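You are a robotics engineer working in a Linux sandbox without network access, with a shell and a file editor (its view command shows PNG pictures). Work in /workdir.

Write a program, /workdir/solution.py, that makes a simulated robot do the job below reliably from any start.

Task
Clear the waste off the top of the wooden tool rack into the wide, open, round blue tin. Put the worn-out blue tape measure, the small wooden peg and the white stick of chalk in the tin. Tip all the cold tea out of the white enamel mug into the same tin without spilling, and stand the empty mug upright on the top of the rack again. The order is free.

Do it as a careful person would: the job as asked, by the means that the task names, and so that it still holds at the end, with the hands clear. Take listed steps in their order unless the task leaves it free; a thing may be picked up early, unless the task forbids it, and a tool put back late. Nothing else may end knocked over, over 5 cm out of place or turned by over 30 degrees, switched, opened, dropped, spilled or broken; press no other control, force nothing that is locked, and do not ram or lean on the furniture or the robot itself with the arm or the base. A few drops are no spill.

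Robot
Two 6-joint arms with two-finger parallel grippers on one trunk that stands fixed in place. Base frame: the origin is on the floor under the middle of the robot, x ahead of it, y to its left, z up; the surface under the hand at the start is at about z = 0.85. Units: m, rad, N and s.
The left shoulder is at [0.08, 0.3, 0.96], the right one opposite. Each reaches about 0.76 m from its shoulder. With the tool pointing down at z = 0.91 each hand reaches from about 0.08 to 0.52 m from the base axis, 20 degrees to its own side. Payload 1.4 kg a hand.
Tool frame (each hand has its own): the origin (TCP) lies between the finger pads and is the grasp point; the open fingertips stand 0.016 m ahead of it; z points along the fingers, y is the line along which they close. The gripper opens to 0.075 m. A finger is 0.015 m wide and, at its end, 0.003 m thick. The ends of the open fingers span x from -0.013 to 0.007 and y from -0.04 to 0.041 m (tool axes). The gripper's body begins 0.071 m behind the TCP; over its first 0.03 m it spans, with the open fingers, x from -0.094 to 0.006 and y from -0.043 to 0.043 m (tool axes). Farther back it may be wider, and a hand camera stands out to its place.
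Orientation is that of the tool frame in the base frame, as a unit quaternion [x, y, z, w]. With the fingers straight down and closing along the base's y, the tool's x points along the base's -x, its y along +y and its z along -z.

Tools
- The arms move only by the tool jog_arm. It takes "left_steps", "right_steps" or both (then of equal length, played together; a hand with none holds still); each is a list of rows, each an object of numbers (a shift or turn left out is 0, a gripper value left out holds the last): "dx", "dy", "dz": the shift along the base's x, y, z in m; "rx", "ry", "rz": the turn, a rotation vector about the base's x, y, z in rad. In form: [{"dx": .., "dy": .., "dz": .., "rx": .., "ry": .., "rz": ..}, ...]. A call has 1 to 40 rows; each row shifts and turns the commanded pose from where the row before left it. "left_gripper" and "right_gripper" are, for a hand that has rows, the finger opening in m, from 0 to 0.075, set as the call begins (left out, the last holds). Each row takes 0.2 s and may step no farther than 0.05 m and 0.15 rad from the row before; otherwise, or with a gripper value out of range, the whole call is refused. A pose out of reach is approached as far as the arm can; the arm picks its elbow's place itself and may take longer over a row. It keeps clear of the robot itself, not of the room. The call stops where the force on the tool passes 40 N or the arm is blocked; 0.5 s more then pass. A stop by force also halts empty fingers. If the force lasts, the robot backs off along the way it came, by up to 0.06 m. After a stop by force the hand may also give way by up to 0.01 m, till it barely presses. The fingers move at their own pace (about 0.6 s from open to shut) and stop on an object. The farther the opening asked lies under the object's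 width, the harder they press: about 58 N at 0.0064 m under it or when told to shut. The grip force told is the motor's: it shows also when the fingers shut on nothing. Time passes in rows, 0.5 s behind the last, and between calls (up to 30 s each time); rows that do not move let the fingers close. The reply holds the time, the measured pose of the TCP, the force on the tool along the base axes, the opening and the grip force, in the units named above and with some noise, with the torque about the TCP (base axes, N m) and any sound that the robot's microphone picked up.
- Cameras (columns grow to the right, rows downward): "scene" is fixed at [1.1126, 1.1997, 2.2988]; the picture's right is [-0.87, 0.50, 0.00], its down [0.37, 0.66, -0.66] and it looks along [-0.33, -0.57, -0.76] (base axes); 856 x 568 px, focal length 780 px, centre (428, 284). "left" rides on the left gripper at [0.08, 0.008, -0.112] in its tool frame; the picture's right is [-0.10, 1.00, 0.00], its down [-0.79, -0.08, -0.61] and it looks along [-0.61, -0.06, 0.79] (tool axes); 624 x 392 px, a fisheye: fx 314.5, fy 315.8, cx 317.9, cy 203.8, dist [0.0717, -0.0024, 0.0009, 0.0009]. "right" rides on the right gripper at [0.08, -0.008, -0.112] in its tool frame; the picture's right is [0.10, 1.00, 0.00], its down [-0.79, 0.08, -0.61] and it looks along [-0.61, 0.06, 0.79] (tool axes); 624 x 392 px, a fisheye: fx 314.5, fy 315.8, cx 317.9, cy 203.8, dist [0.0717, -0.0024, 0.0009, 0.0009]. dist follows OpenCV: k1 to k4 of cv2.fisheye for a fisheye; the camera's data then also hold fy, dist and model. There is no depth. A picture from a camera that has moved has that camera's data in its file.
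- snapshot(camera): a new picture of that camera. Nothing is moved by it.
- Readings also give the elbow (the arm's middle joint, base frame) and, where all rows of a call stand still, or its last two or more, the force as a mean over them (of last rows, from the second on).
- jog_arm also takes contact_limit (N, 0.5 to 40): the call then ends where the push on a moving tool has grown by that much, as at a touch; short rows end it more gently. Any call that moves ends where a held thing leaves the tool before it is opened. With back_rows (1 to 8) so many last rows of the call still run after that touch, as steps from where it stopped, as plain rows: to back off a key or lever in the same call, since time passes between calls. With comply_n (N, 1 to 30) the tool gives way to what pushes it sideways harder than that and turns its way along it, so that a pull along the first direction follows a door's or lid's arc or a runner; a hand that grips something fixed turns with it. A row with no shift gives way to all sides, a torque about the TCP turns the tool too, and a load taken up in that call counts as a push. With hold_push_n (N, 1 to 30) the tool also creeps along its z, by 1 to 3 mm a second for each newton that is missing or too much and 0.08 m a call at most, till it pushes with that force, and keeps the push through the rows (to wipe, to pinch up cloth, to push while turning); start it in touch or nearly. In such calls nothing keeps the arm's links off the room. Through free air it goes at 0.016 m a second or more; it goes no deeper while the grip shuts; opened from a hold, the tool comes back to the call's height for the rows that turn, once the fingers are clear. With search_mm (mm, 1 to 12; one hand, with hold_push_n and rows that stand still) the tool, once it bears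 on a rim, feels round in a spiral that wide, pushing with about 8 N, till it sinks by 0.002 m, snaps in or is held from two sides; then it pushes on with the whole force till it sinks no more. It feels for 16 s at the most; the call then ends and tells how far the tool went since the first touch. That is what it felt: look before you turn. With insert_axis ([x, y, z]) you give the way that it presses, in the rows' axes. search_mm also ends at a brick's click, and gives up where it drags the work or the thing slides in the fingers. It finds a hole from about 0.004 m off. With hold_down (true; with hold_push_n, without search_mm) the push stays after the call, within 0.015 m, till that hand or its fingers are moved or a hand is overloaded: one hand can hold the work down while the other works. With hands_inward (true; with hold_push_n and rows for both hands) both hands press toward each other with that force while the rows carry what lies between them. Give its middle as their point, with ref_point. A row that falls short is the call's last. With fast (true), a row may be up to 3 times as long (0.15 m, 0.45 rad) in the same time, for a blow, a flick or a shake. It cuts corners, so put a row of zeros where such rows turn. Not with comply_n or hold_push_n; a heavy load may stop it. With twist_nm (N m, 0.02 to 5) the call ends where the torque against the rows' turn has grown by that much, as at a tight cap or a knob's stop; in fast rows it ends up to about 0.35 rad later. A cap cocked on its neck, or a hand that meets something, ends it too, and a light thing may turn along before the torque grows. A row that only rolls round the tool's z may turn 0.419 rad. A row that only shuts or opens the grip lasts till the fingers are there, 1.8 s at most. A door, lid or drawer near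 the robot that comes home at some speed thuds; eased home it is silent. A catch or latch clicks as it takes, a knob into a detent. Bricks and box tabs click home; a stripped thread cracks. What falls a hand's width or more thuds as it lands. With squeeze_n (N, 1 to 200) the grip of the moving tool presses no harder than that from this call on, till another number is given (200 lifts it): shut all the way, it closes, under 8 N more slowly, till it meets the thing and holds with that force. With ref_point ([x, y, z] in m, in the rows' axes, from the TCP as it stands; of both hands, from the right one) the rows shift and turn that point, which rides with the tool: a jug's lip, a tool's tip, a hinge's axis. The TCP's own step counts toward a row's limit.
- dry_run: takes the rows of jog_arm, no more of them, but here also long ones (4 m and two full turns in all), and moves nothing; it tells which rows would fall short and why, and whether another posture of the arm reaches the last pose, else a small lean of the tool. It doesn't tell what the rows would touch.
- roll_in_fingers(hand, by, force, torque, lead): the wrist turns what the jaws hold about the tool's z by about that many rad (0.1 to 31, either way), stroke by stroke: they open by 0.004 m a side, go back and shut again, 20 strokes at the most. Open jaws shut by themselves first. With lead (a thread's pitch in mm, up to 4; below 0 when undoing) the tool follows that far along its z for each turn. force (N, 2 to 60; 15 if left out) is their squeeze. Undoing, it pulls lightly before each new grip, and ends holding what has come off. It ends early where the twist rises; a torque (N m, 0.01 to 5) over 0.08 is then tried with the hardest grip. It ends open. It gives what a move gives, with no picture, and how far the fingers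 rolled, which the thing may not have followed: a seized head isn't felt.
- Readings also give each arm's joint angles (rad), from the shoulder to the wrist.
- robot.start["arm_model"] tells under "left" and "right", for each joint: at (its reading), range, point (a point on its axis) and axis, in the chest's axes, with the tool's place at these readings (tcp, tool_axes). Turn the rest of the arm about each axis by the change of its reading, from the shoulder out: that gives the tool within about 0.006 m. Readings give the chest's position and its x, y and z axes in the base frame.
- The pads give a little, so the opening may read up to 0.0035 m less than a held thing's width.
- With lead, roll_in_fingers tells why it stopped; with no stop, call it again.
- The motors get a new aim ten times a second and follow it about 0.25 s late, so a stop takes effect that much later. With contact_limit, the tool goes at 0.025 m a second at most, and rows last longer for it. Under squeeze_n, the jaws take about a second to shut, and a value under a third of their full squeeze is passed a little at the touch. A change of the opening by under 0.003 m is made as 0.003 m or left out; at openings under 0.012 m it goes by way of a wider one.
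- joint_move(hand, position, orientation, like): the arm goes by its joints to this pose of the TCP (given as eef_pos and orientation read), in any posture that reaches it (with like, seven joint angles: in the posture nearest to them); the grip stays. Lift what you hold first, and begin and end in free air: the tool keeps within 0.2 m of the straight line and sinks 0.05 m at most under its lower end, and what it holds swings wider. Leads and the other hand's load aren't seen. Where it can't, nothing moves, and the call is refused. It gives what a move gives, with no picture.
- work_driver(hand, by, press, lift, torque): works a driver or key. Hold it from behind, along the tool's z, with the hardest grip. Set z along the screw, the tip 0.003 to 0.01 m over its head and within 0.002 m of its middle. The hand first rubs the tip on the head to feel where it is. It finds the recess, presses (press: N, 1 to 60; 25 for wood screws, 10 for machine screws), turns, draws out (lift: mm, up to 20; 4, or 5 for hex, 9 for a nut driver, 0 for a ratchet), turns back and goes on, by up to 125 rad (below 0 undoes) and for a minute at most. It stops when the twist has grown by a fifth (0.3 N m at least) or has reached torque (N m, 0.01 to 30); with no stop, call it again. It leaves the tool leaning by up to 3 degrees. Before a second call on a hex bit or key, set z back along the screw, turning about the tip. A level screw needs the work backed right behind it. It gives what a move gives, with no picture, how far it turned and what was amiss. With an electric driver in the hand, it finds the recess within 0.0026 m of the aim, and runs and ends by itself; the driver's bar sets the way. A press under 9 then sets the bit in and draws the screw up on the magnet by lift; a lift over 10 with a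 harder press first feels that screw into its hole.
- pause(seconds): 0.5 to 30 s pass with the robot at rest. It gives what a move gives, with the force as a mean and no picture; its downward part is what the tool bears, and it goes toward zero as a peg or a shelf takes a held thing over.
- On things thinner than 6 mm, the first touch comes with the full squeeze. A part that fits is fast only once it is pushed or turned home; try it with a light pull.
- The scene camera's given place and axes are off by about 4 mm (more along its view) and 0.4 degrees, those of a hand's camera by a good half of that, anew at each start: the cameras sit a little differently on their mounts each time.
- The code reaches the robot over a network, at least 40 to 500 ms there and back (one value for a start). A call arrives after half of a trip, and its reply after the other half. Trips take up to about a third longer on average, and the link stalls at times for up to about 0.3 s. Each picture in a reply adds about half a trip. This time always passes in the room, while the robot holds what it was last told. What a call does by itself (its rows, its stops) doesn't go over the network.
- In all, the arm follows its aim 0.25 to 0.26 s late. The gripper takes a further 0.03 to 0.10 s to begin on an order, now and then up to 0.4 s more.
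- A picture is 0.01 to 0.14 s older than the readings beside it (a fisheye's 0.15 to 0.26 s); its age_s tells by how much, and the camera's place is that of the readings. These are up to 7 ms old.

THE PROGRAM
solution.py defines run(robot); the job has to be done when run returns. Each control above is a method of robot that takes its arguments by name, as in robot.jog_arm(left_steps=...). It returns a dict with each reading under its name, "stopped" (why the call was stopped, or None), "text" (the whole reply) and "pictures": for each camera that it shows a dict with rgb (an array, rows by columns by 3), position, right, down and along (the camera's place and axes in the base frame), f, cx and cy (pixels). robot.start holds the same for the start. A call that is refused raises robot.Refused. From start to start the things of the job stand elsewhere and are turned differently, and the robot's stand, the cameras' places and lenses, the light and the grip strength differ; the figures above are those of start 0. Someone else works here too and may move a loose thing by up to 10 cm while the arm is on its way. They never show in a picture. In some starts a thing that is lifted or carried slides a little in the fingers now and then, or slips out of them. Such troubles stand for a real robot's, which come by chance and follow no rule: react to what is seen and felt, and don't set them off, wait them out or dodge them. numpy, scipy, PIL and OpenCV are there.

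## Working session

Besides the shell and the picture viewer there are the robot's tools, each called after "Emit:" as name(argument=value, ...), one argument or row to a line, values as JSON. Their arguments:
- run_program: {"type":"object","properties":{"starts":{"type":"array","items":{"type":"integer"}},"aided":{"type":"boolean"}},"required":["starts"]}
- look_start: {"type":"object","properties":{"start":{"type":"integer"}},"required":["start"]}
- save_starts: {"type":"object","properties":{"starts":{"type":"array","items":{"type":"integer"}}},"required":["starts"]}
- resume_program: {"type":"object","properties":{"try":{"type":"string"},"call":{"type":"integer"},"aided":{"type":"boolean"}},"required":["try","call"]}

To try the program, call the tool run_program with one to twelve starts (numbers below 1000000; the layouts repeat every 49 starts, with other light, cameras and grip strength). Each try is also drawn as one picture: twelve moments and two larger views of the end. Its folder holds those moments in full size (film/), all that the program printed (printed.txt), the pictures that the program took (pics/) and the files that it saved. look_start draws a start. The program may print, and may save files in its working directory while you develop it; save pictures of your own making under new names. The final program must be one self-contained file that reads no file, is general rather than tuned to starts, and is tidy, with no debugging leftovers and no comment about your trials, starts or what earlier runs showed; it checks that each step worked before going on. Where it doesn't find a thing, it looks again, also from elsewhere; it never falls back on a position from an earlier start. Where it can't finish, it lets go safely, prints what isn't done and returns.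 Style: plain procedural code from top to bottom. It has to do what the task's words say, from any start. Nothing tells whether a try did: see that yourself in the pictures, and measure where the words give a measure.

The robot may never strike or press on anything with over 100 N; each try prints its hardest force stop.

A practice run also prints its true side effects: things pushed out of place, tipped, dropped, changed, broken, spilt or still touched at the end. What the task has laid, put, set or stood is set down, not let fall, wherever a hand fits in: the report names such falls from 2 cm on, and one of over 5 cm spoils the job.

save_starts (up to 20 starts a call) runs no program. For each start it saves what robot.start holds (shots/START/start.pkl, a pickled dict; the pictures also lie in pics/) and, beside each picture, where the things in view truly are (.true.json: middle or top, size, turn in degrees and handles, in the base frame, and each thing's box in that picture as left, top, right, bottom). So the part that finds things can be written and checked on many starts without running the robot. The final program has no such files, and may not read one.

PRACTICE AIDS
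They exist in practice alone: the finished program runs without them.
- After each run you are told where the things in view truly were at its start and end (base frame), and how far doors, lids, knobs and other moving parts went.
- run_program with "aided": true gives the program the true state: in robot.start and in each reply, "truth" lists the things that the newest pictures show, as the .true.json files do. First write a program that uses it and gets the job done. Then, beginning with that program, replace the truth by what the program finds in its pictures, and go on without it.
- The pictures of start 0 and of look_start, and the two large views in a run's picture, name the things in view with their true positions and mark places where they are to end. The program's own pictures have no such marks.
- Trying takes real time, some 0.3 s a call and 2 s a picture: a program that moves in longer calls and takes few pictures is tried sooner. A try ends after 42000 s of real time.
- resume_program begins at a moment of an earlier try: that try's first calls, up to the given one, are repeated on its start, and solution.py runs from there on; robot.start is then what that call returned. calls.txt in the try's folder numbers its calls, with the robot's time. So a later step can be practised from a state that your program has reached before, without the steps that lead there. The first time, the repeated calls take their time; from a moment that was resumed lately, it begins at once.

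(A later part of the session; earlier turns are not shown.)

```bash
cd /workdir; cat src/f_plans.py src/g_moves.py
```

```text
# ---------------------------------------------------------------- planning

NO_WAY = 10.0  # a plan that costs this much breaks a limit
PAD = np.array([0.001, 0.0, 0.008])  # the middle of a fingertip's pad
GRIPS = {  # opening on the way in, width when held, squeeze in N, tolerable skew in degrees
    "chalk": (0.045, 0.012, 15, 22), "peg": (0.055, 0.019, 20, 22), "tape": (0.072, 0.032, 30, 12),
    "fallen tape": (0.075, 0.066, 30, 5), "mug": (0.045, 0.009, 55, 0),
}
# Ranges of the numbers that the plans are made of.
TAKE = np.array([rad([-100, 100]), rad([0, 62]), rad([-150, 150]), [0, 0.05]])
PUT = np.array([rad([-100, 100]), rad([0, 62]), rad([-150, 150]), [-1, 1], [-1, 1], [0, 0.09], rad([0, 25])])
PINCH = np.array([rad([-60, 60]), rad([40, 74]), [-1, 1], [-0.008, 0.01], [0, 0.06]])
POUR = np.array([rad([-85, 85]), rad([-75, 75]), rad([-60, 60]), rad([108, 120]), [-0.07, 0.07], [-0.07, 0.07],
                 [-0.07, 0.07], [-0.07, 0.07], [0.15, 0.22], [0.09, 0.19], [0.07, 0.19]])
STAND = np.array([rad([-50, 50]), [-1, 1], [-1, 1], [0, 0.05]])
WAY = np.array([[0, 0.5], [-0.6, 0.1], [-0.5, 0.6], [-0.35, 0.1], [0.5, 1], [-0.6, 0.1], [-0.5, 0.6], [-0.35, 0.1]])


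def search(cost, ranges, count=1500, rounds=10):
    """The cheapest numbers within their ranges, by rounds of sampling round the best so far."""
    low, high = ranges.T
    x = rng.uniform(low, high, (2 * count, len(low)))
    for k in range(rounds):
        costs = cost(x)
        order = np.argsort(costs)
        best, least = x[order[:max(40 - 4 * k, 8)]], costs[order[0]]
        mixed = np.where(rng.random((count, len(low))) < 0.85, *best[rng.integers(len(best), size=(2, count))])
        nudge = rng.normal(size=mixed.shape) * (rng.random(mixed.shape) < 0.6) * (high - low) * 0.2 * 0.78**k
        x = np.vstack([best, np.clip(mixed + nudge, low, high)])
    return best[:1], least


def strain(room):
    """Nothing for a room of 1 or more, rising to 2 where none is left, and NO_WAY beyond."""
    return 2 * np.clip(1 - room, 0, 1) ** 2 + (room < 0) * (NO_WAY - 5 * room)


def bearing(hand, p):
    return np.arctan2(p[..., 1] - BASE[hand][1], p[..., 0] - BASE[hand][0])


def level(angle):
    return turn(2, angle)[..., 0]


def stroke(hand, p, R, rise, back, nod=0.0):
    """Postures from a low pose up to one that is higher, nearer the robot and less steep, and their cost."""
    f = np.linspace(0, 1, 5)
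    out = bearing(hand, p)[:, None]
    p = p[:, None] + rise * f[:, None] * UP - (back[:, None] * f**2)[..., None] * level(out)
    q, room = inverse(hand, p, turn(2, out) @ turn(1, -np.reshape(nod, (-1, 1)) * f) @ turn(2, -out) @ R[:, None])
    return q, strain(room.min(1)) + 3 * back + 0.5 * nod + 0.05 * (q[:, 0, 4:] ** 2).sum(1)


def lowest(points, R):
    return (points @ flip(R))[..., 2].min(-1)


def load_of(name, grip):
    """The points of a held thing in the tool frame; a grip is the thing's pose in that frame."""
    return placed(BODIES[name], *grip)[..., None, :, :]


def take_plan(hand, thing, x):
    """Cost, postures (from the grasp up) and grip for taking a thing by its sides."""
    name = thing["name"]
    opening, held, _, tolerable = GRIPS[name]
    R = tool_axes(bearing(hand, thing["p"]) + x[:, 0], x[:, 1], x[:, 2])
    closing = R[:, :, 1] @ thing["R"]
    closing *= np.sign(closing[:, 1:2])
    skew, lean = np.arctan2(-closing[:, 0], closing[:, 1]), np.arcsin(closing[:, 2])
    middle = thing["p"] + UP * SHAPES[name][:, 2].max() / 2
    p = middle - R @ PAD
    if name != "tape":
        p[:, 2] = TOP + (0.008 if name == "fallen tape" else 0.0) - lowest(np.vstack(fingers(held)), R)
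    q, cost = stroke(hand, p, R, 0.08 if name == "tape" else 0.065, x[:, 3])
    cost += strain(gap(hand, q, opening, skip=[name.split()[-1]], landing=True).min(1) / 0.02)
    cost += (skew / rad(tolerable)) ** 2 + (lean / rad(min(tolerable, 14))) ** 2 + 0.7 * x[:, 1] ** 2
    seated = flip(R) @ thing["R"] @ turn(2, skew) @ turn(0, lean)
    return cost, q, (apply(flip(R), middle - p) * [1, 0, 1] - seated[..., 2] * SHAPES[name][:, 2].max() / 2, seated)


def spot_on_rack(x, skip, wanted):
    """Places on the rack top for pairs of numbers from -1 to 1, and the cost of having less space there than wanted."""
    p = np.c_[now["rack"] + x[:, 0] * (RACK_DEPTH / 2 - 0.08), 0.45 * x[:, 1], np.full(len(x), TOP)]
    beside_tin = np.linalg.norm(p - now["things"]["tin"]["p"], axis=1) - TIN_RADIUS
    return p, strain((np.minimum(free_space(p + 0.02 * UP, skip), beside_tin) - 0.06) / (wanted - 0.06))


def put_plan(hand, name, grip, x, in_tin):
    """Cost, postures and resting pose for laying a held thing in the tin, or on the rack for the other hand."""
    skip = [name.split()[-1]]
    if in_tin:
        spot, cost = now["things"]["tin"]["p"] + np.c_[0.07 * x[:, 3:5], np.full(len(x), 0.002)], 0.0
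    else:
        spot, cost = spot_on_rack(x[:, 3:5], skip, 0.11)
        cost += (np.maximum(np.linalg.norm((spot - BASE[other(hand)])[:, :2], axis=1) - 0.45, 0) / 0.07) ** 2
    R = tool_axes(bearing(hand, spot) + x[:, 0], x[:, 1], x[:, 2])
    opening = min(GRIPS[name][1] + 0.018, 0.075)
    middle = grip[0] + grip[1][..., 2] * SHAPES[name][:, 2].max() / 2
    p = spot - apply(R, middle)
    p[:, 2] = spot[:, 2] - np.minimum(lowest(placed(SHAPES[name], *grip), R), lowest(np.vstack(fingers(opening)), R))
    axes = R @ grip[1]
    fall = (p + apply(R, middle) - spot)[:, 2] - SHAPES[name][:, 2].max() / 2
    cost += (fall / (0.01 if in_tin else 0.004)) ** 2 + 0.3 * x[:, 1] ** 2
    if "tape" in name:
        cost += (np.arccos(np.clip(axes[:, 2, 2], -1, 1)) / rad(14 if in_tin else 7)) ** 2
    q, effort = stroke(hand, p, R, 0.115 if in_tin else 0.065, x[:, 5], x[:, 6])
    cost += effort + strain(gap(hand, q, opening, load_of(name, grip), skip, landing=True).min(1) / 0.02)
    return cost, q, (spot, turn(2, np.arctan2(axes[:, 1, 0], axes[:, 0, 0])))


def pinch_plan(hand, mug, x):
    """Cost, postures and grip for pinching the mug's rim at one side, with the fingers leaning forward."""
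    heading, tilt, side = bearing(hand, mug["p"]) + x[:, 0], x[:, 1], np.where(x[:, 2] > 0, 1.0, -1.0)
    R, ahead, outward = tool_axes(heading, tilt), level(heading), level(heading + side * np.pi / 2)
    depth = np.minimum((0.033 - 0.0075 / np.cos(tilt)) / np.tan(tilt), 0.016)
    offset = 0.037 * outward + (MUG_HEIGHT - depth)[:, None] * UP
    q, cost = stroke(hand, mug["p"] + offset + x[:, 3:4] * ahead, R, 0.06, x[:, 4])
    cost += strain(gap(hand, q, GRIPS["mug"][0], skip=["mug"], landing=True).min(1) / 0.015)
    cost += strain((np.arccos(np.clip(outward @ mug["R"][:, 0], -1, 1)) - rad(42)) / rad(25))
    cost += ((x[:, 3] - 0.009) / 0.015) ** 2 + (np.maximum(tilt - rad(56), 0) / rad(12)) ** 2
    droop = turn(2, heading) @ turn(0, side * rad(5)) @ turn(2, -heading)
    return cost, q, (apply(flip(R) @ droop, -offset - 0.009 * ahead), flip(R) @ droop @ mug["R"])


def tool_for(p, R, grip):
    """The tool's pose that gives a held thing the pose p, R."""
    axes = R @ flip(grip[1])
    return p - apply(axes, grip[0]), axes


def pour_plan(hand, grip, x):
    """Cost and postures for tipping the mug, away from the fingers, with its lip over the tin."""
    tin = now["things"]["tin"]["p"]
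    f = np.linspace(0, 1, 7)
    pinch = apply(flip(grip[1]), -grip[0])
    lip_side = np.arctan2(-pinch[..., 1], -pinch[..., 0]) + x[:, 0]
    fingers_side = np.arctan2(grip[1][..., 2, 1], grip[1][..., 2, 0])
    direction = (bearing(hand, tin) + lip_side - fingers_side + x[:, 1])[:, None] + x[:, 2:3] * (f - 0.5)
    R = turn(2, direction) @ turn(1, rad(20) + (x[:, 3:4] - rad(20)) * f) @ turn(2, -lip_side)[:, None]
    shift = x[:, None, 4:6] * (1 - f)[:, None] + x[:, None, 6:8] * f[:, None]
    height = x[:, 8:11] @ np.maximum(1 - np.abs(2 * f - np.arange(3)[:, None]), 0)
    lip = MUG_RADIUS * level(lip_side) + MUG_HEIGHT * UP
    p = tin + np.concatenate([shift, height[..., None]], -1) - apply(R, lip[:, None])
    q, room = inverse(hand, *tool_for(p, R, (grip[0][..., None, :], grip[1][..., None, :, :])))
    cost = strain(room.min(1)) + strain(gap(hand, q, 0.01, load_of("mug", grip), ["mug"]).min(1) / 0.025)
    cost += strain((rad(45) - np.abs(np.diff(q, axis=1)).max((1, 2))) / rad(20))
    stream = np.maximum(np.linalg.norm(shift, axis=-1), np.linalg.norm(shift + 0.035 * level(direction)[..., :2], axis=-1))
    cost += strain((TIN_RADIUS - 0.022 - stream[:, 1:].max(1)) / 0.045) + strain((TIN_RADIUS - 0.01 - stream[:, 0]) / 0.02)
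    cost += strain((np.abs(wrap(lip_side)) - rad(25)) / rad(35))
    cost += ((height[:, 2:].mean(1) - 0.08) / 0.07) ** 2 + ((rad(120) - x[:, 3]) / rad(14)) ** 2 + 0.4 * x[:, 0] ** 2
    return cost, q


def stand_plan(hand, grip, x, for_other):
    """Cost, postures and pose for standing the mug on the rack, for good or for the other hand."""
    spot, cost = spot_on_rack(x[:, 1:3], ["mug"], 0.13 if for_other else 0.1)
    if for_other:
        cost += (np.maximum(np.linalg.norm((spot - BASE[other(hand)])[:, :2], axis=1) - 0.53, 0) / 0.06) ** 2
    else:
        cost += 4 * np.linalg.norm(spot - now["mug's place"], axis=1)
    R = turn(2, bearing(hand, spot) + x[:, 0] - np.arctan2(grip[1][..., 2, 1], grip[1][..., 2, 0]))
    q, effort = stroke(hand, *tool_for(spot, R, grip), 0.06, x[:, 3])
    cost += effort + strain(gap(hand, q, GRIPS["mug"][0], load_of("mug", grip), ["mug"], landing=True).min(1) / 0.025)
    return cost, q, (spot, R)


def way_plan(hand, start, goal, x, opening, name, grip):
    """Cost and postures of a way between two postures that keeps well above things, and a mug upright."""
    vias = [start + v[:, :1] * (goal - start) + np.c_[0 * v[:, 0], v[:, 1], v[:, 2], v[:, 3] - v[:, 1] - v[:, 2], 0 * v[:, :2]]
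            for v in (x[:, :4], x[:, 4:])]
    knots = np.stack(np.broadcast_arrays(start, *vias, goal), 1)
    f = np.linspace(0, 1, 6, endpoint=False)[:, None]
    q = (knots[:, :-1, None] * (1 - f) + knots[:, 1:, None] * f).reshape(len(x), -1, 6)
    gaps = gap(hand, q, opening, load_of(name, grip) if name else None, [name.split()[-1]] if name else [])
    p, R = forward(hand, q)
    lengths = np.linalg.norm(np.diff(p, axis=1), axis=-1)
    cost = strain((gaps.min(1) - min(gaps[0, 0] - 0.004, 0)) / 0.02) + 2 * lengths.sum(1)
    cost += 15 * (lengths * np.clip(1 - gaps[:, 1:] / 0.07, 0, 1) ** 2).sum(1) + 0.1 * np.abs(np.diff(knots, axis=1)).sum((1, 2))
    cost += strain((np.minimum(knots[:, 1:3] - WAY_LOW, HIGH - knots[:, 1:3]).min((1, 2)) - 0.03) / 0.08)
    if name == "mug":
        cost += strain((rad(30) - np.arccos(np.clip((R @ grip[1])[..., 2, 2].min(1), -1, 1))) / rad(10))
    return cost, knots[:, 1:]


# ---------------------------------------------------------------- moving

def bounded(q):
    return np.clip(q, WAY_LOW + 0.01, HIGH - 0.02)


def lowered(hand, q, depth):
    p, R = forward(hand, q)
    return inverse(hand, p - depth * UP, R)[0]


def holding(hand):
    """Whether the thing that the hand took is still between its fingers."""
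    name = now["held"][hand]
    return name is not None and width(hand) > 0.3 * GRIPS[name][1]


def reach(hand, path, tolerance=0.006, **options):
    """Drive a path, making up for the arm's sag, and trim the miss at its end. True if all went well."""
    why = drive(hand, bounded(path + now["sag"][hand]), **options)
    for _ in range(2):
        if why or np.linalg.norm(forward(hand, path[-1])[0] - hand_pose(hand)[0]) < tolerance:
            break
        now["sag"][hand] = np.clip(now["sag"][hand] + 0.8 * (path[-1] - joints(hand)), -0.08, 0.08)
        why = drive(hand, [bounded(path[-1] + now["sag"][hand])], **options)
    log("reach", hand, why, "miss", (hand_pose(hand)[0] - forward(hand, path[-1])[0]) * 1e3, "sag", now["sag"][hand] * 1e3, "w %.4f" % width(hand))  # DEV
    return not why and (now["held"][hand] is None or holding(hand))


def land(hand, path, press):
    """Come down a path till fingers or load bear lightly on what lies under them."""
    if not reach(hand, path[:-1], step=0.02):
        return False
    now["sag"][hand] = np.zeros(6)
    aim, depth = forward(hand, path[-1])[0][2] - press, press
    for _ in range(3):
        before = hand_pose(hand)[0][2]
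        if drive(hand, [bounded(lowered(hand, path[-1], depth))], step=0.008):
            return False
        short = hand_pose(hand)[0][2] - aim
        log("land", hand, "miss", (hand_pose(hand)[0] - forward(hand, path[-1])[0]) * 1e3, "depth %.4f" % depth, now["reading"][hand + "_force"])  # DEV
        if short < 0.002 or before - hand_pose(hand)[0][2] < 0.001:
            break
        depth += min(short + 0.001, 0.006)
    return True


def travel(hand, goal, opening=None, grip=None, **options):
    """Go to a posture by a free way, empty with this opening or with a thing in this grip."""
    name = now["held"][hand]
    start, span = joints(hand), width(hand) if opening is None else max(opening, width(hand))
    x, cost = search(lambda x: way_plan(hand, start, goal, x, span, name, grip)[0], WAY, 300, 6)
    log("travel", hand, "cost %.1f" % cost)  # DEV
    if cost >= NO_WAY + 2:
        return False
    if opening is not None:
        options[hand + "_gripper"] = opening
        now["sag"][hand] = np.zeros(6)
    pace = {"step": 0.02, "swing": 0.07} if name == "mug" else {}
    return reach(hand, way_plan(hand, start, goal, x, span, name, grip)[1][0], 0.01 if name else 0.03, rest=2, **pace, **options)


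def rise(hand, height):
    """Straight up, and a little back so as to stay within reach."""
    p, R = hand_pose(hand)
    q = stroke(hand, p[None], R[None], height, np.array([0.3 * height]), 1.5 * height * (now["held"][hand] != "mug"))[0][0]
    return reach(hand, q[1:], 0.03)


def stand_by(hand):
    """Take an empty hand aside, to where its camera overlooks the rack."""
    goal = posture(hand, *ASIDE)
    if np.abs(joints(hand) - goal).max() > 0.1 and not travel(hand, goal, 0.075):
        rise(hand, 0.08)
        travel(hand, goal, 0.075)


def let_go(hand, opening):
    """Stop pressing, then open."""
    drive(hand, [bounded(joints(hand))])
    now["held"][hand] = None
    set_fingers(hand, opening)


def grasp(hand, name):
    """Shut the fingers. True if something of the right width is between them."""
    _, held, squeeze, _ = GRIPS[name]
    set_fingers(hand, 0.0, squeeze_n=squeeze)
    jog(hand, [{}] * 2)
    log("grasp", hand, name, "w %.4f" % width(hand), now["reading"][hand + "_gripper_force"], now["reading"]["stopped"])  # DEV
    now["held"][hand] = name
    return max(held - 0.012, 0.4 * held) < width(hand) < held + 0.012
```

```bash
cd /workdir; cat src/h_looks.py src/i_job.py src/z_dev.py; cat build.sh
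```

```text
# ---------------------------------------------------------------- looking

ASIDE = (30, 0.23, 1.05, 18, 0, -35)
SURVEY = [(15, 0.27, 1.05, 12), (-45, 0.33, 1.06, 18), (-28, 0.5, 1.06, 30, -70), (-12, 0.38, 1.07, 24), (-3, 0.48, 1.06, 30, 70)]
THINGS = ("tin", "mug", "chalk", "peg", "tape")
SURE = 0.42  # a match that scores this much is the thing


def snapshot(camera):
    picture = now["robot"].snapshot(camera=camera)["pictures"][camera]
    view = make_view(picture, None, 0.0) if camera == "scene" else make_view(picture, camera, width(camera))
    keep(view)  # DEV
    return view


def survey(hand):
    """Pictures from a round of high postures."""
    views = []
    for pose in SURVEY:
        drive(hand, [posture(hand, *pose)], rest=2, **{hand + "_gripper": 0.0})
        views.append(snapshot(hand))
    drive(hand, [posture(hand, *ASIDE)], **{hand + "_gripper": 0.075})
    return views


def get_bearings():
    """Look the rack over, calibrate both arms, and find the things and all that is in the way."""
    for hand in HANDS:
        p, R = hand_pose(hand)
        drive(hand, [inverse(hand, p + z * UP, R)[0] for z in (0.04, 0.08, 0.11)] + [posture(hand, *ASIDE)])
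    views = {hand: survey(hand) for hand in HANDS}
    scene = snapshot("scene")
    now["rack"] = find_rack([scene])
    now["reference"] = top_view(scene)
    for hand in HANDS:
        if not any(calibrate(hand, views[hand]) > 0.45 for _ in range(3)):
            views[hand] = survey(hand)
            if not any(calibrate(hand, views[hand]) > 0.3 for _ in range(3)):
                return False
        log("calibrated", hand, np.mean([grain_match([v], v["error"]) for v in views[hand]]), np.degrees(now["error"][hand][:6]), now["error"][hand][6:] * 1e3)  # DEV
    views = views["left"] + views["right"] + [scene]
    now["rack"] = find_rack(views)
    for name in THINGS:
        update(name, views)
    map_clutter(views)
    return True


def update(name, views, near=None):
    """Look for a thing in fresh views and note where it is. True if they show it."""
    thing = find(name, views, near)
    log("update", name, len(views), thing and (thing["name"], thing["p"] * 1e3, "yaw %.0f score %.2f/%.2f sight %.2f" % (np.degrees(np.arctan2(thing["R"][1, 0], thing["R"][0, 0])), thing["score"], now["runners"], thing["sight"])), vs_truth(name, thing))  # DEV
    if thing is None or thing["score"] < SURE:
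        return False
    now["things"][name] = thing
    return True


def has_moved(old, new):
    turned = abs(old["R"][:, 0] @ new["R"][:, 1]) > 0.2 and new["name"] != "mug"
    return np.linalg.norm(old["p"] - new["p"]) > 0.012 or turned or old["name"] != new["name"]


def look_at(hand, p, way):
    """A picture of a place from one of three sides, or nothing if the hand can't get there."""
    side, back, roll = ((-10, 0.07, -70), (13, 0.07, 70), (0, 0.14, 0))[way]
    out = np.clip(np.linalg.norm((p - BASE[hand])[:2]) - back, 0.24, 0.54 if roll else 0.5)
    goal = posture(hand, np.degrees(bearing(hand, p)) * SIDE[hand] + side, out, 1.05, 12 + 80 * (out - 0.26), roll)
    stand_by(other(hand))
    return [snapshot(hand)] if travel(hand, bounded(goal), 0.075) else []


def nearer_hand(p):
    return min(HANDS, key=lambda hand: np.linalg.norm(p - BASE[hand]))


def locate(name, near=None):
    """Find a thing anew: from close by where it was last, else from all over the rack."""
    if near is not None:
        views = []
        for way in range(3):
            views += look_at(nearer_hand(near), near, way)
            if len(views) > 1 and update(name, views, near):
                return True
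    for hand in HANDS:
        stand_by(hand)
    views = survey("left") + survey("right") + [snapshot("scene")]
    for each in THINGS:
        if each != name and each not in now["done"]:
            update(each, views)
    return update(name, views)


def glance(hand):
    """Check from where the cameras are that nothing has been moved. True if the tin is where it was."""
    views = [snapshot(camera) for camera in ("scene",) + HANDS]
    tin = now["things"]["tin"]
    for name, old in list(now["things"].items()):
        if name in ("tin", "mug", "tape") and name not in now["done"] and name not in (now["held"][hand] or ""):
            if update(name, views, old["p"]) and name != "tin" and not has_moved(old, now["things"][name]):
                now["things"][name] = old
    for name in now["done"] - {"mug"}:
        now["things"][name]["p"] = now["things"][name]["p"] + now["things"]["tin"]["p"] - tin["p"]
    return not has_moved(tin, now["things"]["tin"])


def mug_in_hand(hand, grip):
    """The mug's pose in the fingers, as the hand's own camera sees it."""
    view = snapshot(hand)
    p, R = forward(hand, view["q"])
    mug = snap("mug", [view], p + R @ grip[0], R @ grip[1], np.array([0.005, 0.005, 0.005, 0.09, 0.09, 0]))
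    log("in hand", "score %.2f" % mug["score"], "rim shift", (R.T @ (mug["p"] + mug["R"][:, 2] * .08 - p) - grip[0] - grip[1][:, 2] * .08) * 1e3, "turn", np.degrees(Rotation.from_matrix(R.T @ mug["R"] @ grip[1].T).as_rotvec()), "up", mug["R"][:, 2] * 57)  # DEV
    show(view, [mug])  # DEV
    return (R.T @ (mug["p"] - p), R.T @ mug["R"]) if mug["score"] > 0.3 else grip


def tea_left(views):
    """Whether the part of the mug's floor that the views show is mostly covered with tea."""
    floor = np.vstack([ring(radius, 0.006, 24) for radius in (0.01, 0.02, 0.03)])
    mug, tea, seen = now["things"]["mug"]["p"], 0.0, 0.0
    for view in views:
        lines = camera_pose(view)[0] - mug - floor
        at_rim = floor + lines * (MUG_HEIGHT - 0.006) / lines[:, 2:]
        uv = project(view, mug + floor)
        clear = sample(view["clear"], uv) * (np.linalg.norm(at_rim[:, :2], axis=1) < MUG_RADIUS - 0.008)
        tea, seen = tea + clear @ (1 - sample(view["cool"], uv)), seen + clear.sum()
    log("tea", tea, seen)  # DEV
    return tea > 0.4 * seen + 1


# ---------------------------------------------------------------- the job

def whole_plan(hand, name, direct):
    """The cheapest way to take a thing and, with that grip, to empty it into the tin or pass it on."""
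    thing = now["things"][name]
    if name == "mug":
        first, ranges = pinch_plan, (PINCH, POUR if direct else STAND)
    else:
        first, ranges = take_plan, (TAKE, PUT)

    def cost(x):
        effort, _, grip = first(hand, thing, x)
        x = x[:, len(ranges[0]):]
        if name != "mug":
            return effort + put_plan(hand, thing["name"], grip, x, direct)[0]
        return effort + (pour_plan(hand, grip, x) if direct else stand_plan(hand, grip, x, True))[0]

    x, least = search(cost, np.vstack(ranges))
    log("plan", hand, name, direct, "cost %.1f" % least, np.round(x[0], 3).tolist())  # DEV
    return {"cost": least + (0 if direct else 3), "hand": hand, "direct": direct, "take": lambda thing: first(hand, thing, x)}


def choose_plan(name):
    hand = nearer_hand(now["things"][name]["p"])
    plans = [whole_plan(hand, name, True)]
    if plans[0]["cost"] > 2.5:
        plans.append(whole_plan(other(hand), name, True))
        if nearer_hand(now["things"]["tin"]["p"]) != hand:
            plans.append(whole_plan(hand, name, False))
    return min(plans, key=lambda plan: plan["cost"])


def pick_up(name):
    """Take a thing off the rack. Returns the plan and the grip, or None."""
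    for _ in range(4):
        thing, plan = now["things"][name], choose_plan(name)
        hand, opening = plan["hand"], GRIPS[thing["name"]][0]
        stand_by(other(hand))
        if plan["cost"] >= NO_WAY + 3 or not travel(hand, plan["take"](thing)[1][0, -1], opening):
            return None
        view = snapshot(hand)
        seen = update(name, [view], thing["p"])
        show(view, [now["things"][name]])  # DEV
        if not seen or has_moved(thing, now["things"][name]):
            if not locate(name, now["things"][name]["p"]):
                return None
            continue
        now["things"][name]["R"] = thing["R"] if name == "mug" else now["things"][name]["R"]
        _, path, grip = plan["take"](now["things"][name])
        down = path[0, ::-1]
        there = reach(hand, down, 0.003, step=0.015) if name in ("mug", "tape") and thing["name"] == name else land(hand, down, 0.002)
        if there and grasp(hand, thing["name"]):
            if reach(hand, path[0, 1:], 0.01, step=0.012, rest=2):
                return plan, (grip[0][0], grip[1][0])
            if holding(hand):
                land(hand, down, 0.003)
        let_go(hand, opening)
        rise(hand, 0.07)
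        return None
    return None


def approach(hand, grip, plan, ranges, end):
    """Carry a thing to one end of a plan's path; plan again if the tin has been moved meanwhile."""
    for _ in range(3):
        x, cost = search(lambda x: plan(x)[0], ranges)
        log("approach", hand, "cost %.1f" % cost, np.round(x[0], 3).tolist())  # DEV
        if cost >= NO_WAY or not travel(hand, plan(x)[1][0, end], grip=grip):
            return None
        if glance(hand):
            return plan(x)
    return None


def set_down(hand, name, grip, plan, ranges):
    """Set a held thing down by a plan and draw the hand away. True if it was held until it was down."""
    shape = now["held"][hand]
    found = approach(hand, grip, plan, ranges, -1)
    if found is None:
        return False
    _, path, (p, R) = found
    if not land(hand, path[0, ::-1], 0.004) or not holding(hand):
        if holding(hand):
            reach(hand, path[0, 2:], 0.03)
        return False
    let_go(hand, GRIPS["mug"][0] if name == "mug" else min(GRIPS[shape][1] + 0.018, 0.075))
    now["things"][name] = {"name": shape, "p": p[0], "R": R[0]}
    reach(hand, path[0, 1:], 0.03, step=0.02)
    return True


def put_back(hand, name, grip, for_other):
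    """Set a held thing on the rack top. True if that worked."""
    if name == "mug":
        grip = mug_in_hand(hand, grip)
        return set_down(hand, name, grip, lambda x: stand_plan(hand, grip, x, for_other), STAND)
    return set_down(hand, name, grip, lambda x: put_plan(hand, now["held"][hand], grip, x, False), PUT)


def pour(hand, grip):
    """Tip the mug slowly over the tin, let it drain and right it again. True if it went all the way."""
    found = approach(hand, grip, lambda x: pour_plan(hand, grip, x), POUR, 0)
    if found is None:
        return False
    path, reached = found[1][0], 0
    while reached < len(path) - 1 and reach(hand, path[reached + 1:reached + 2], 0.012, step=0.012, swing=0.04):
        reached += 1
        keep(make_view(now["robot"].snapshot(camera="scene")["pictures"]["scene"], None, 0)) if reached in (3, 6) else None  # DEV
    if holding(hand):
        now["reading"] = now["robot"].pause(seconds=4.0)
        reach(hand, path[reached::-1], 0.015, step=0.02, swing=0.08, rest=2)
    return reached == len(path) - 1


def deal_with(name):
    """One try at getting a thing, or the mug's tea, into the tin. True if it is there afterwards."""
    taken = pick_up(name)
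    if taken is None:
        return False
    (plan, grip), done = taken, False
    hand = plan["hand"]
    if plan["direct"] and name == "mug":
        grip = mug_in_hand(hand, grip)
        done = pour(hand, grip)
    elif plan["direct"]:
        done = set_down(hand, name, grip, lambda x: put_plan(hand, now["held"][hand], grip, x, True), PUT)
    for for_other in (not plan["direct"], False, False):
        if holding(hand):
            put_back(hand, name, grip, for_other)
    if now["held"][hand]:
        give_up(hand)
        now["things"][name]["p"] = hand_pose(hand)[0] * [1, 1, 0] + TOP * UP
        return False
    if done and name == "mug":
        place = now["things"]["mug"]["p"]
        views = look_at(hand, place, 0) + look_at(hand, place, 1)
        done = update("mug", views, place) and not tea_left(views)
    return done


def give_up(hand):
    """Free a hand that has lost its thing, or that has found no way to go on with it."""
    if holding(hand):
        drive(hand, [bounded(lowered(hand, joints(hand), z)) for z in np.arange(0.01, hand_pose(hand)[0][2] - TOP, 0.01)], contact_limit=8)
    let_go(hand, 0.05)
    rise(hand, 0.06)


def run(robot):
    now.clear()
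    now.update(robot=robot, reading=robot.start, things={}, done=set(), held=dict.fromkeys(HANDS))
    now.update({"error": {hand: np.zeros(9) for hand in HANDS}, "sag": {hand: np.zeros(6) for hand in HANDS},
                "command": {hand: joints(hand) for hand in HANDS}, "mount": {hand: camera_mount(hand) for hand in HANDS},
                "seen through": np.zeros(VOXELS.shape[:3], bool), "claimed": np.zeros(VOXELS.shape[:2], bool)})
    jobs = {"chalk": "the chalk is not in the tin", "peg": "the peg is not in the tin",
            "mug": "the mug is not emptied and stood back", "tape": "the tape measure is not in the tin"}
    try:
        if get_bearings() and ("tin" in now["things"] or locate("tin")):
            for lap in range(2):
                for name in jobs:
                    for attempt in range(3):
                        known = now["things"].get(name)
                        if name in now["done"] or ((lap or attempt or not known) and not locate(name, known and known["p"])):
                            break
                        now.setdefault("mug's place", now["things"][name]["p"]) if name == "mug" else None
                        if deal_with(name):
                            now["done"].add(name)
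                        log("=====", name, name in now["done"], now["reading"]["time_s"])  # DEV
            for hand in HANDS:
                stand_by(hand)
    except robot.Refused as refusal:
        print("A call was refused:", refusal)
        for hand in HANDS:
            if now["held"][hand]:
                give_up(hand)
    finally:  # DEV
        finish()  # DEV
    for name, text in jobs.items():
        if name not in now["done"]:
            print("Not done:", text)


import pickle, time
np.set_printoptions(precision=1, suppress=True, linewidth=250)
KEPT = []
def log(*a):
    with open("log.txt", "a") as f: print("%.0f" % now["reading"]["time_s"], *a, file=f)
def keep(view):
    KEPT.append({k: v for k, v in view.items() if k in ("rgb", "position", "right", "down", "along", "f", "fy", "cx", "cy", "dist", "hand")})
    KEPT[-1]["opening"] = width(view["hand"]) if view["hand"] else 0.0
    KEPT[-1]["things"] = {k: dict(v) for k, v in now["things"].items()}
    log("picture", len(KEPT) - 1, view["hand"])
def vs_truth(name, thing):
    return ""
def show(view, things):
    im = view["rgb"][..., ::-1].copy()
    for t in things:
        pts = outline(view, SHAPES[t["name"]], t["p"], t["R"])[0]
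        if t["name"] == "mug": pts = np.vstack([pts, HANDLE, ring(MUG_RADIUS, MUG_HEIGHT - .001, 40)])
        for u in project(view, placed(pts, t["p"], t["R"])):
            if np.abs(u).max() < 2000: cv2.circle(im, (int(u[0] + .5), int(u[1] + .5)), 1, (0, 255, 0), -1)
    cv2.imwrite("show_%03d.jpg" % (len(KEPT) - 1), im[::-1, ::-1])
def finish():
    log("cpu", time.process_time())
    pickle.dump(dict(views=KEPT, error=now["error"], mount=now["mount"], rack=now.get("rack"), height=now.get("height")), open("kept.pkl", "wb"))
#!/bin/bash
cd /workdir
if [ "$1" = final ]; then cat src/[a-y]_*.py | grep -v '# DEV' > solution.py; else cat src/*.py > solution.py; fi
python -m py_compile solution.py && wc -l solution.py
```

```bash
cd /workdir; ls; ls dev; cat dev/lib.py dev/lg.py dev/kv.py; cat dev/t31.py dev/t33.py dev/t13.py
```

```text
__pycache__
build.sh
dev
pics
runs
shots
solution.py
src
start0
cal_1.pkl
cal_100.pkl
cal_107.pkl
cal_116.pkl
cal_12.pkl
cal_120.pkl
cal_123.pkl
cal_125.pkl
cal_131.pkl
cal_2.pkl
cal_21.pkl
cal_22.pkl
cal_25.pkl
cal_33.pkl
cal_37.pkl
cal_48.pkl
cal_5.pkl
cal_7.pkl
cal_98.pkl
cam.py
clutter.pkl
err.pkl
feas.py
fitq.py
kin.py
kin_lib.py
kv.py
lay.py
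lg.py
lib.py
ls.py
m1.png
m2.png
mkref.py
mont.py
mughover.pkl
probe2.py
probe3.py
probe4.py
ref.pkl
reg.py
reg2.py
runs
shots
survey_tail.py
t1.py
t10.py
t11.py
t12.py
t13.py
t2.py
t20.py
t21.py
t22.py
t23.py
t24.py
t25.py
t26.py
t27.py
t28.py
t29.py
t3.py
t30.py
t31.py
t32.py
t33.py
t4.py
t5.py
t6.py
t7.py
t8.py
t9.py
things.pkl
v1.py
import pickle,types,sys,time,glob
src=''.join(open(f).read() for f in sorted(glob.glob('/workdir/src/[a-y]_*.py')))
open('/tmp/lib_src.py','w').write(src)
exec(compile(src,'/tmp/lib_src.py','exec'))
from lay import truth
from mont import mont
np.set_printoptions(precision=1,suppress=True,linewidth=200)
def load(s,run='009'):
    S=pickle.load(open(f'/workdir/shots/{s}/start.pkl','rb'))
    now.clear(); now.update(robot=types.SimpleNamespace(start=S),reading=S,pine={},error={h:np.zeros(9) for h in HANDS})
    now['mount']={h:camera_mount(h) for h in HANDS}
    L=pickle.load(open(f'/workdir/runs/{run}_start{s}/log.pkl','rb'))
    V=[make_view(p,None if h=='scene' else h,0.) for h,q,p in L]
    paint(V); now['rack']=find_rack(V[-1:])
    now['reference']=top_view(V[-1])
    return L,V
STARTS=(2,5,21,37,48,7,12,22,25,33)
def ready(s):
    L,V=load(s); e,ev=pickle.load(open('/workdir/dev/err.pkl','rb'))[s]; now['error']=dict(e)
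    for v,x in zip(V,ev):
        if x is not None: v['error']=x
    now['rack']=find_rack(V); now['views']=V
    return V
TN={'tin':'biscuit tin','mug':'enamel mug','chalk':'chalk stick','peg':'beech peg','tape':'tape measure'}
def terr(name,t,T):
    g=T[TN[name]]; c=g['axis'] if name=='mug' else np.array(g['centre'][:2]); yaw=np.degrees(np.arctan2(t['R'][1,0],t['R'][0,0]))-g['yaw']
    yaw=(yaw+180)%360-180 if name=='mug' else 0 if name=='tin' else (yaw+90)%180-90
    return (t['p'][:2]-c)*1e3,yaw
def draw(v,things):
    im=v['rgb'][...,::-1].copy()
    for t in things:
        pts=outline(v,SHAPES[t['name']],t['p'],t['R'])[0]
        if t['name']=='mug': pts=np.vstack([pts,HANDLE,ring(MUG_RADIUS,MUG_HEIGHT-.002,40)])
        for u in project(v,placed(pts,t['p'],t['R'])):
            if 0<=u[0]<im.shape[1]-1 and 0<=u[1]<im.shape[0]-1: im[int(u[1]+.5),int(u[0]+.5)]=(0,255,0)
    return im
IDLE=(30,.23,1.05,18,0,-35)
def synth(s):
    from mkref import rack
    T=truth(s); c=rack(s)[:2]+[.65,-.15]
    now.clear(); now.update(error={h:np.zeros(9) for h in HANDS},rack=c[0],things={},reading={})
    for h in HANDS:
        q=posture(h,*IDLE); sg=SIDE[h]; now['reading'][h+'_joint angles']=[-sg*q[0],q[1],0,q[2]+np.pi/2,q[3],sg*q[4]+np.pi/2,-sg*q[5]]
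    for n,k in TN.items():
        g=T[k]; now['things'][n]=dict(name=n,p=np.r_[g['axis'] if n=='mug' else g['centre'][:2],TOP],R=turn(2,rad(g['yaw'])))
    now["mug's place"]=now['things']['mug']['p']
    P=VOXELS[:,:,0,:2]; H=np.zeros(P.shape[:2])
    def cyl(x,r,h): H[np.linalg.norm(P-x,axis=-1)<r]=TOP+h
    def box(x,a,b,h): H[(abs(P-x)<[a,b]).all(-1)]=TOP+h
    cyl(c+[.12,.57],.06,.14)
    if 'wood stain tin R' in T: cyl(T['wood stain tin R']['centre'][:2],.06,.15)
    box(c+[.13,.05],.02,.23,.06); box(c+[-.1,-.49],.17,.045,.08); cyl(c+[.23,.45],.035,.29); cyl(c+[.22,.61],.035,.29); box(c+[.2,-.5],.07,.14,.29); box(c+[.5,0],.22,2,.4)
    now['clutter']=np.float32(ndimage.distance_transform_edt(VOXELS[...,2]>H[...,None])-.5)*VOXEL
log=keep=show=vs_truth=lambda *a: None
def kept(run,only=None):
    K=pickle.load(open(f'/workdir/runs/{run}/kept.pkl','rb'))
    now.clear(); now.update(error=dict(K['error']),mount=K['mount'],rack=K['rack'],things={},pine={})
    V=[]
    for i,k in enumerate(K['views']):
        if only is not None and i not in only and i>10: V.append(None); continue
        v=make_view({a:b for a,b in k.items() if a not in('things','opening','hand')},k['hand'],k['opening']); v['things']=k['things']; v['opening']=k['opening']; V.append(v)
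    paint(V); now['reference']=top_view(V[10])
    return K,V

import re
def run_truth(run):
    return truth(int(re.search(r'start(\d+)',run).group(1))%49)
def surveyed(run,extra=()):
    K,V=kept(run,list(range(11))+list(extra))
    now['rack']=find_rack(V[10:11]); now['reference']=top_view(V[10])
    m=calib(V)
    now['rack']=find_rack(V[:11])
    return K,V,m

def paint(V):
    for part in (V[:5],V[5:10],V[10:11]): 
        if part[0] is not None: add_colours(part)
    for v in V[11:]:
        if v is not None: add_colours([v])
def cal(s):
    C=pickle.load(open(f'/workdir/dev/cal_{s}.pkl','rb')); now.clear(); now.update({k:C[k] for k in('pine','error','mount','rack')},things={})
    V=[add_colours([make_view(v,v['hand'],0.)])[0] for v in C['V']]
    now['reference']=top_view(V[10])
    return V,C['T'],C['off']
CALS=sorted(int(f.split('_')[-1][:-4]) for f in glob.glob('/workdir/dev/cal_*.pkl'))

def calib(V):
    m=[]
    for h in HANDS:
        now['error'][h],x=calibrate([v for v in V[:10] if v['hand']==h],np.zeros(9),DOUBT); m.append(x)
    return m
def loglines(run): return open(f'/workdir/runs/{run}/log.txt').read().split('\n')
def pics_before(run,pat):
    out=[];last=None
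    for l in loglines(run):
        if ' picture ' in l: last=int(l.split()[2])
        elif re.search(pat,l): out.append(last)
    return out
RUNS=['010_start1']+['011_start%d'%s for s in (98,100,107,116,120,123,125)]
import sys,re
run,a,b=sys.argv[1],float(sys.argv[2]),float(sys.argv[3]); al=len(sys.argv)>4
for l in open(f'/workdir/runs/{run}/log.txt'):
    try: t=float(l.split()[0])
    except: continue
    if not a<=t<=b: continue
    if not al and re.search(r' reach \w+ None| picture | land |travel \w+ cost [01]\.|update \w+ 3 |True cost \d\d+\.',l): continue
    l=re.sub(r"array|[()']","",l); l=re.sub(r', *850\. *','',l); l=re.sub(' +',' ',l).replace('sag [0. 0. 0. 0. 0. 0.] ','')
    l=re.sub(r'((plan|approach).*cost [0-9.]*) .*',r'\1',l)
    print(l.strip()[:150])
import sys,pickle,cv2,numpy as np
run=sys.argv[1]; idx=[int(a) for a in sys.argv[2:]]
K=pickle.load(open(f'/workdir/runs/{run}/kept.pkl','rb'))
ims=[]
for i in idx:
    v=K['views'][i]; im=v['rgb'][...,::-1].copy()
    if v['hand']: im=im[::-1,::-1].copy()
    else:
        im=im[100:492,150:774].copy()
    cv2.putText(im,str(i),(5,20),0,0.7,(0,255,0),2); ims.append(im)
while len(ims)%2: ims.append(ims[0]*0)
cv2.imwrite('/workdir/pics/kv.png',np.vstack([np.hstack(ims[i:i+2]) for i in range(0,len(ims),2)]))
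from lib import *
D=pickle.load(open('mughover.pkl','rb')); ims=[]
for d in D:
    now.update(pine=d['pine'],mount=d['mount'],error=d['error'])
    v=add_colours([make_view(d['v'],d['v']['hand'],d['v']['opening'])])[0]
    t=snap('rim',[v],d['mug']['p'],d['mug']['R'],np.array([.008,.008,.004,0,0,0]))
    far=[snap('rim',[v],d['mug']['p']+r*level(a),d['mug']['R'],np.array([.008,.008,.004,0,0,0])) for r in (.04,.08) for a in (0,1.5,3,4.5)]
    far=[f['score'] for f in far if np.linalg.norm(f['p']-t['p'])>.012]
    print(d['run'][-3:],d['i'],((t['p']-d['mug']['p'])*1e3).round().astype(int),'%.2f/%.2f'%(t['score'],max(far)),end=' | ')
    im=draw(v,[dict(t,name='mug')])[::-1,::-1][130:,50:520].copy(); cv2.putText(im,'%s %d %.2f'%(d['run'][-3:],d['i'],t['score']),(5,20),0,.6,(0,0,255),2); ims.append((t['score'],im))
ims=[i for s,i in sorted(ims,key=lambda x:x[0])][:9]
cv2.imwrite('../pics/a.png',np.vstack([np.hstack(ims[i:i+3]) for i in (0,3,6)]))
from lib import *
def frac(v,p):
    disc=np.vstack([ring(r,MUG_HEIGHT,int(r*1000)) for r in (.007,.014,.021,.028,.034)])
    eye=camera_pose(v)[0]; uv=project(v,p+disc); c=sample(v['clear'],uv)
    d=p+disc-eye; el=np.degrees(np.arcsin(-unit(d)[:,2].mean()))
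    return '%s%.2f/%.1f/%d'%((v['hand'] or 's')[0],(c@(sample(v['cool'],uv)<.35))/(c.sum()+1e-6),c.mean(),el) if c.mean()>.4 else ''
for run in ('010_start1','011_start98','011_start100','011_start116','011_start120','011_start125'):
    last=pics_before(run,' tea ')[-1]; idx=list(range(last-1,last+6))
    K,V,m=surveyed(run,idx); t=find('mug',V[:11])
    print(run[-3:],'full ',*[frac(v,t['p']) for v in V[:11]])
    W=[v for v in V[last-1:last+6] if v is not None]
    for v in W:
        if v['hand'] and calibrate([v],now['error'][v['hand']],3*SLACK)[1]<.35: v['error']=now['error'][v['hand']]
    t=find('mug',W[:2],V[last]['things']['mug']['p']); print('    empty %.2f'%t['score'],*[frac(v,t['p']) for v in W])
from lib import *
def both(hand,n,in_tin):
    t=now['things'][n]
    def cost(x):
        c,q,g=take_plan(hand,t,x[:,:4]); return c+put_plan(hand,n,g,x[:,4:],in_tin)[0]
    x,c=search(cost,np.vstack([TAKE,PUT])); return x,c,take_plan(hand,t,x[:,:4])[0][0]
def mug(hand,pour):
    t=now['things']['mug']
    def cost(x):
        c,q,g=pinch_plan(hand,t,x[:,:5]); return c+(pour_plan(hand,g,x[:,5:])[0] if pour else stand_plan(hand,g,x[:,5:],True)[0])
    x,c=search(cost,np.vstack([PINCH,POUR if pour else STAND])); return x,c,pinch_plan(hand,t,x[:,:5])[0][0]
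for s in range(int(sys.argv[1]),49,int(sys.argv[2])):
    synth(s); t0=time.time(); line=''
    for n,h in(('chalk','left'),('peg','left'),('mug','left'),('tape','right')):
        x,c,c0=mug(h,True) if n=='mug' else both(h,n,True); line+=' | %s %.1f(%.1f)'%(n,c,c0)
        if c>4:
            x,c,c0=mug(h,False) if n=='mug' else both(h,n,False); line+=' relay %.1f(%.1f)'%(c,c0)
        if n!='mug': del now['things'][n]
    print(s,'d%.2f'%np.linalg.norm((now['things']['tin']['p']-BASE['left'])[:2]),line,'%.0fs'%(time.time()-t0),flush=True)
```

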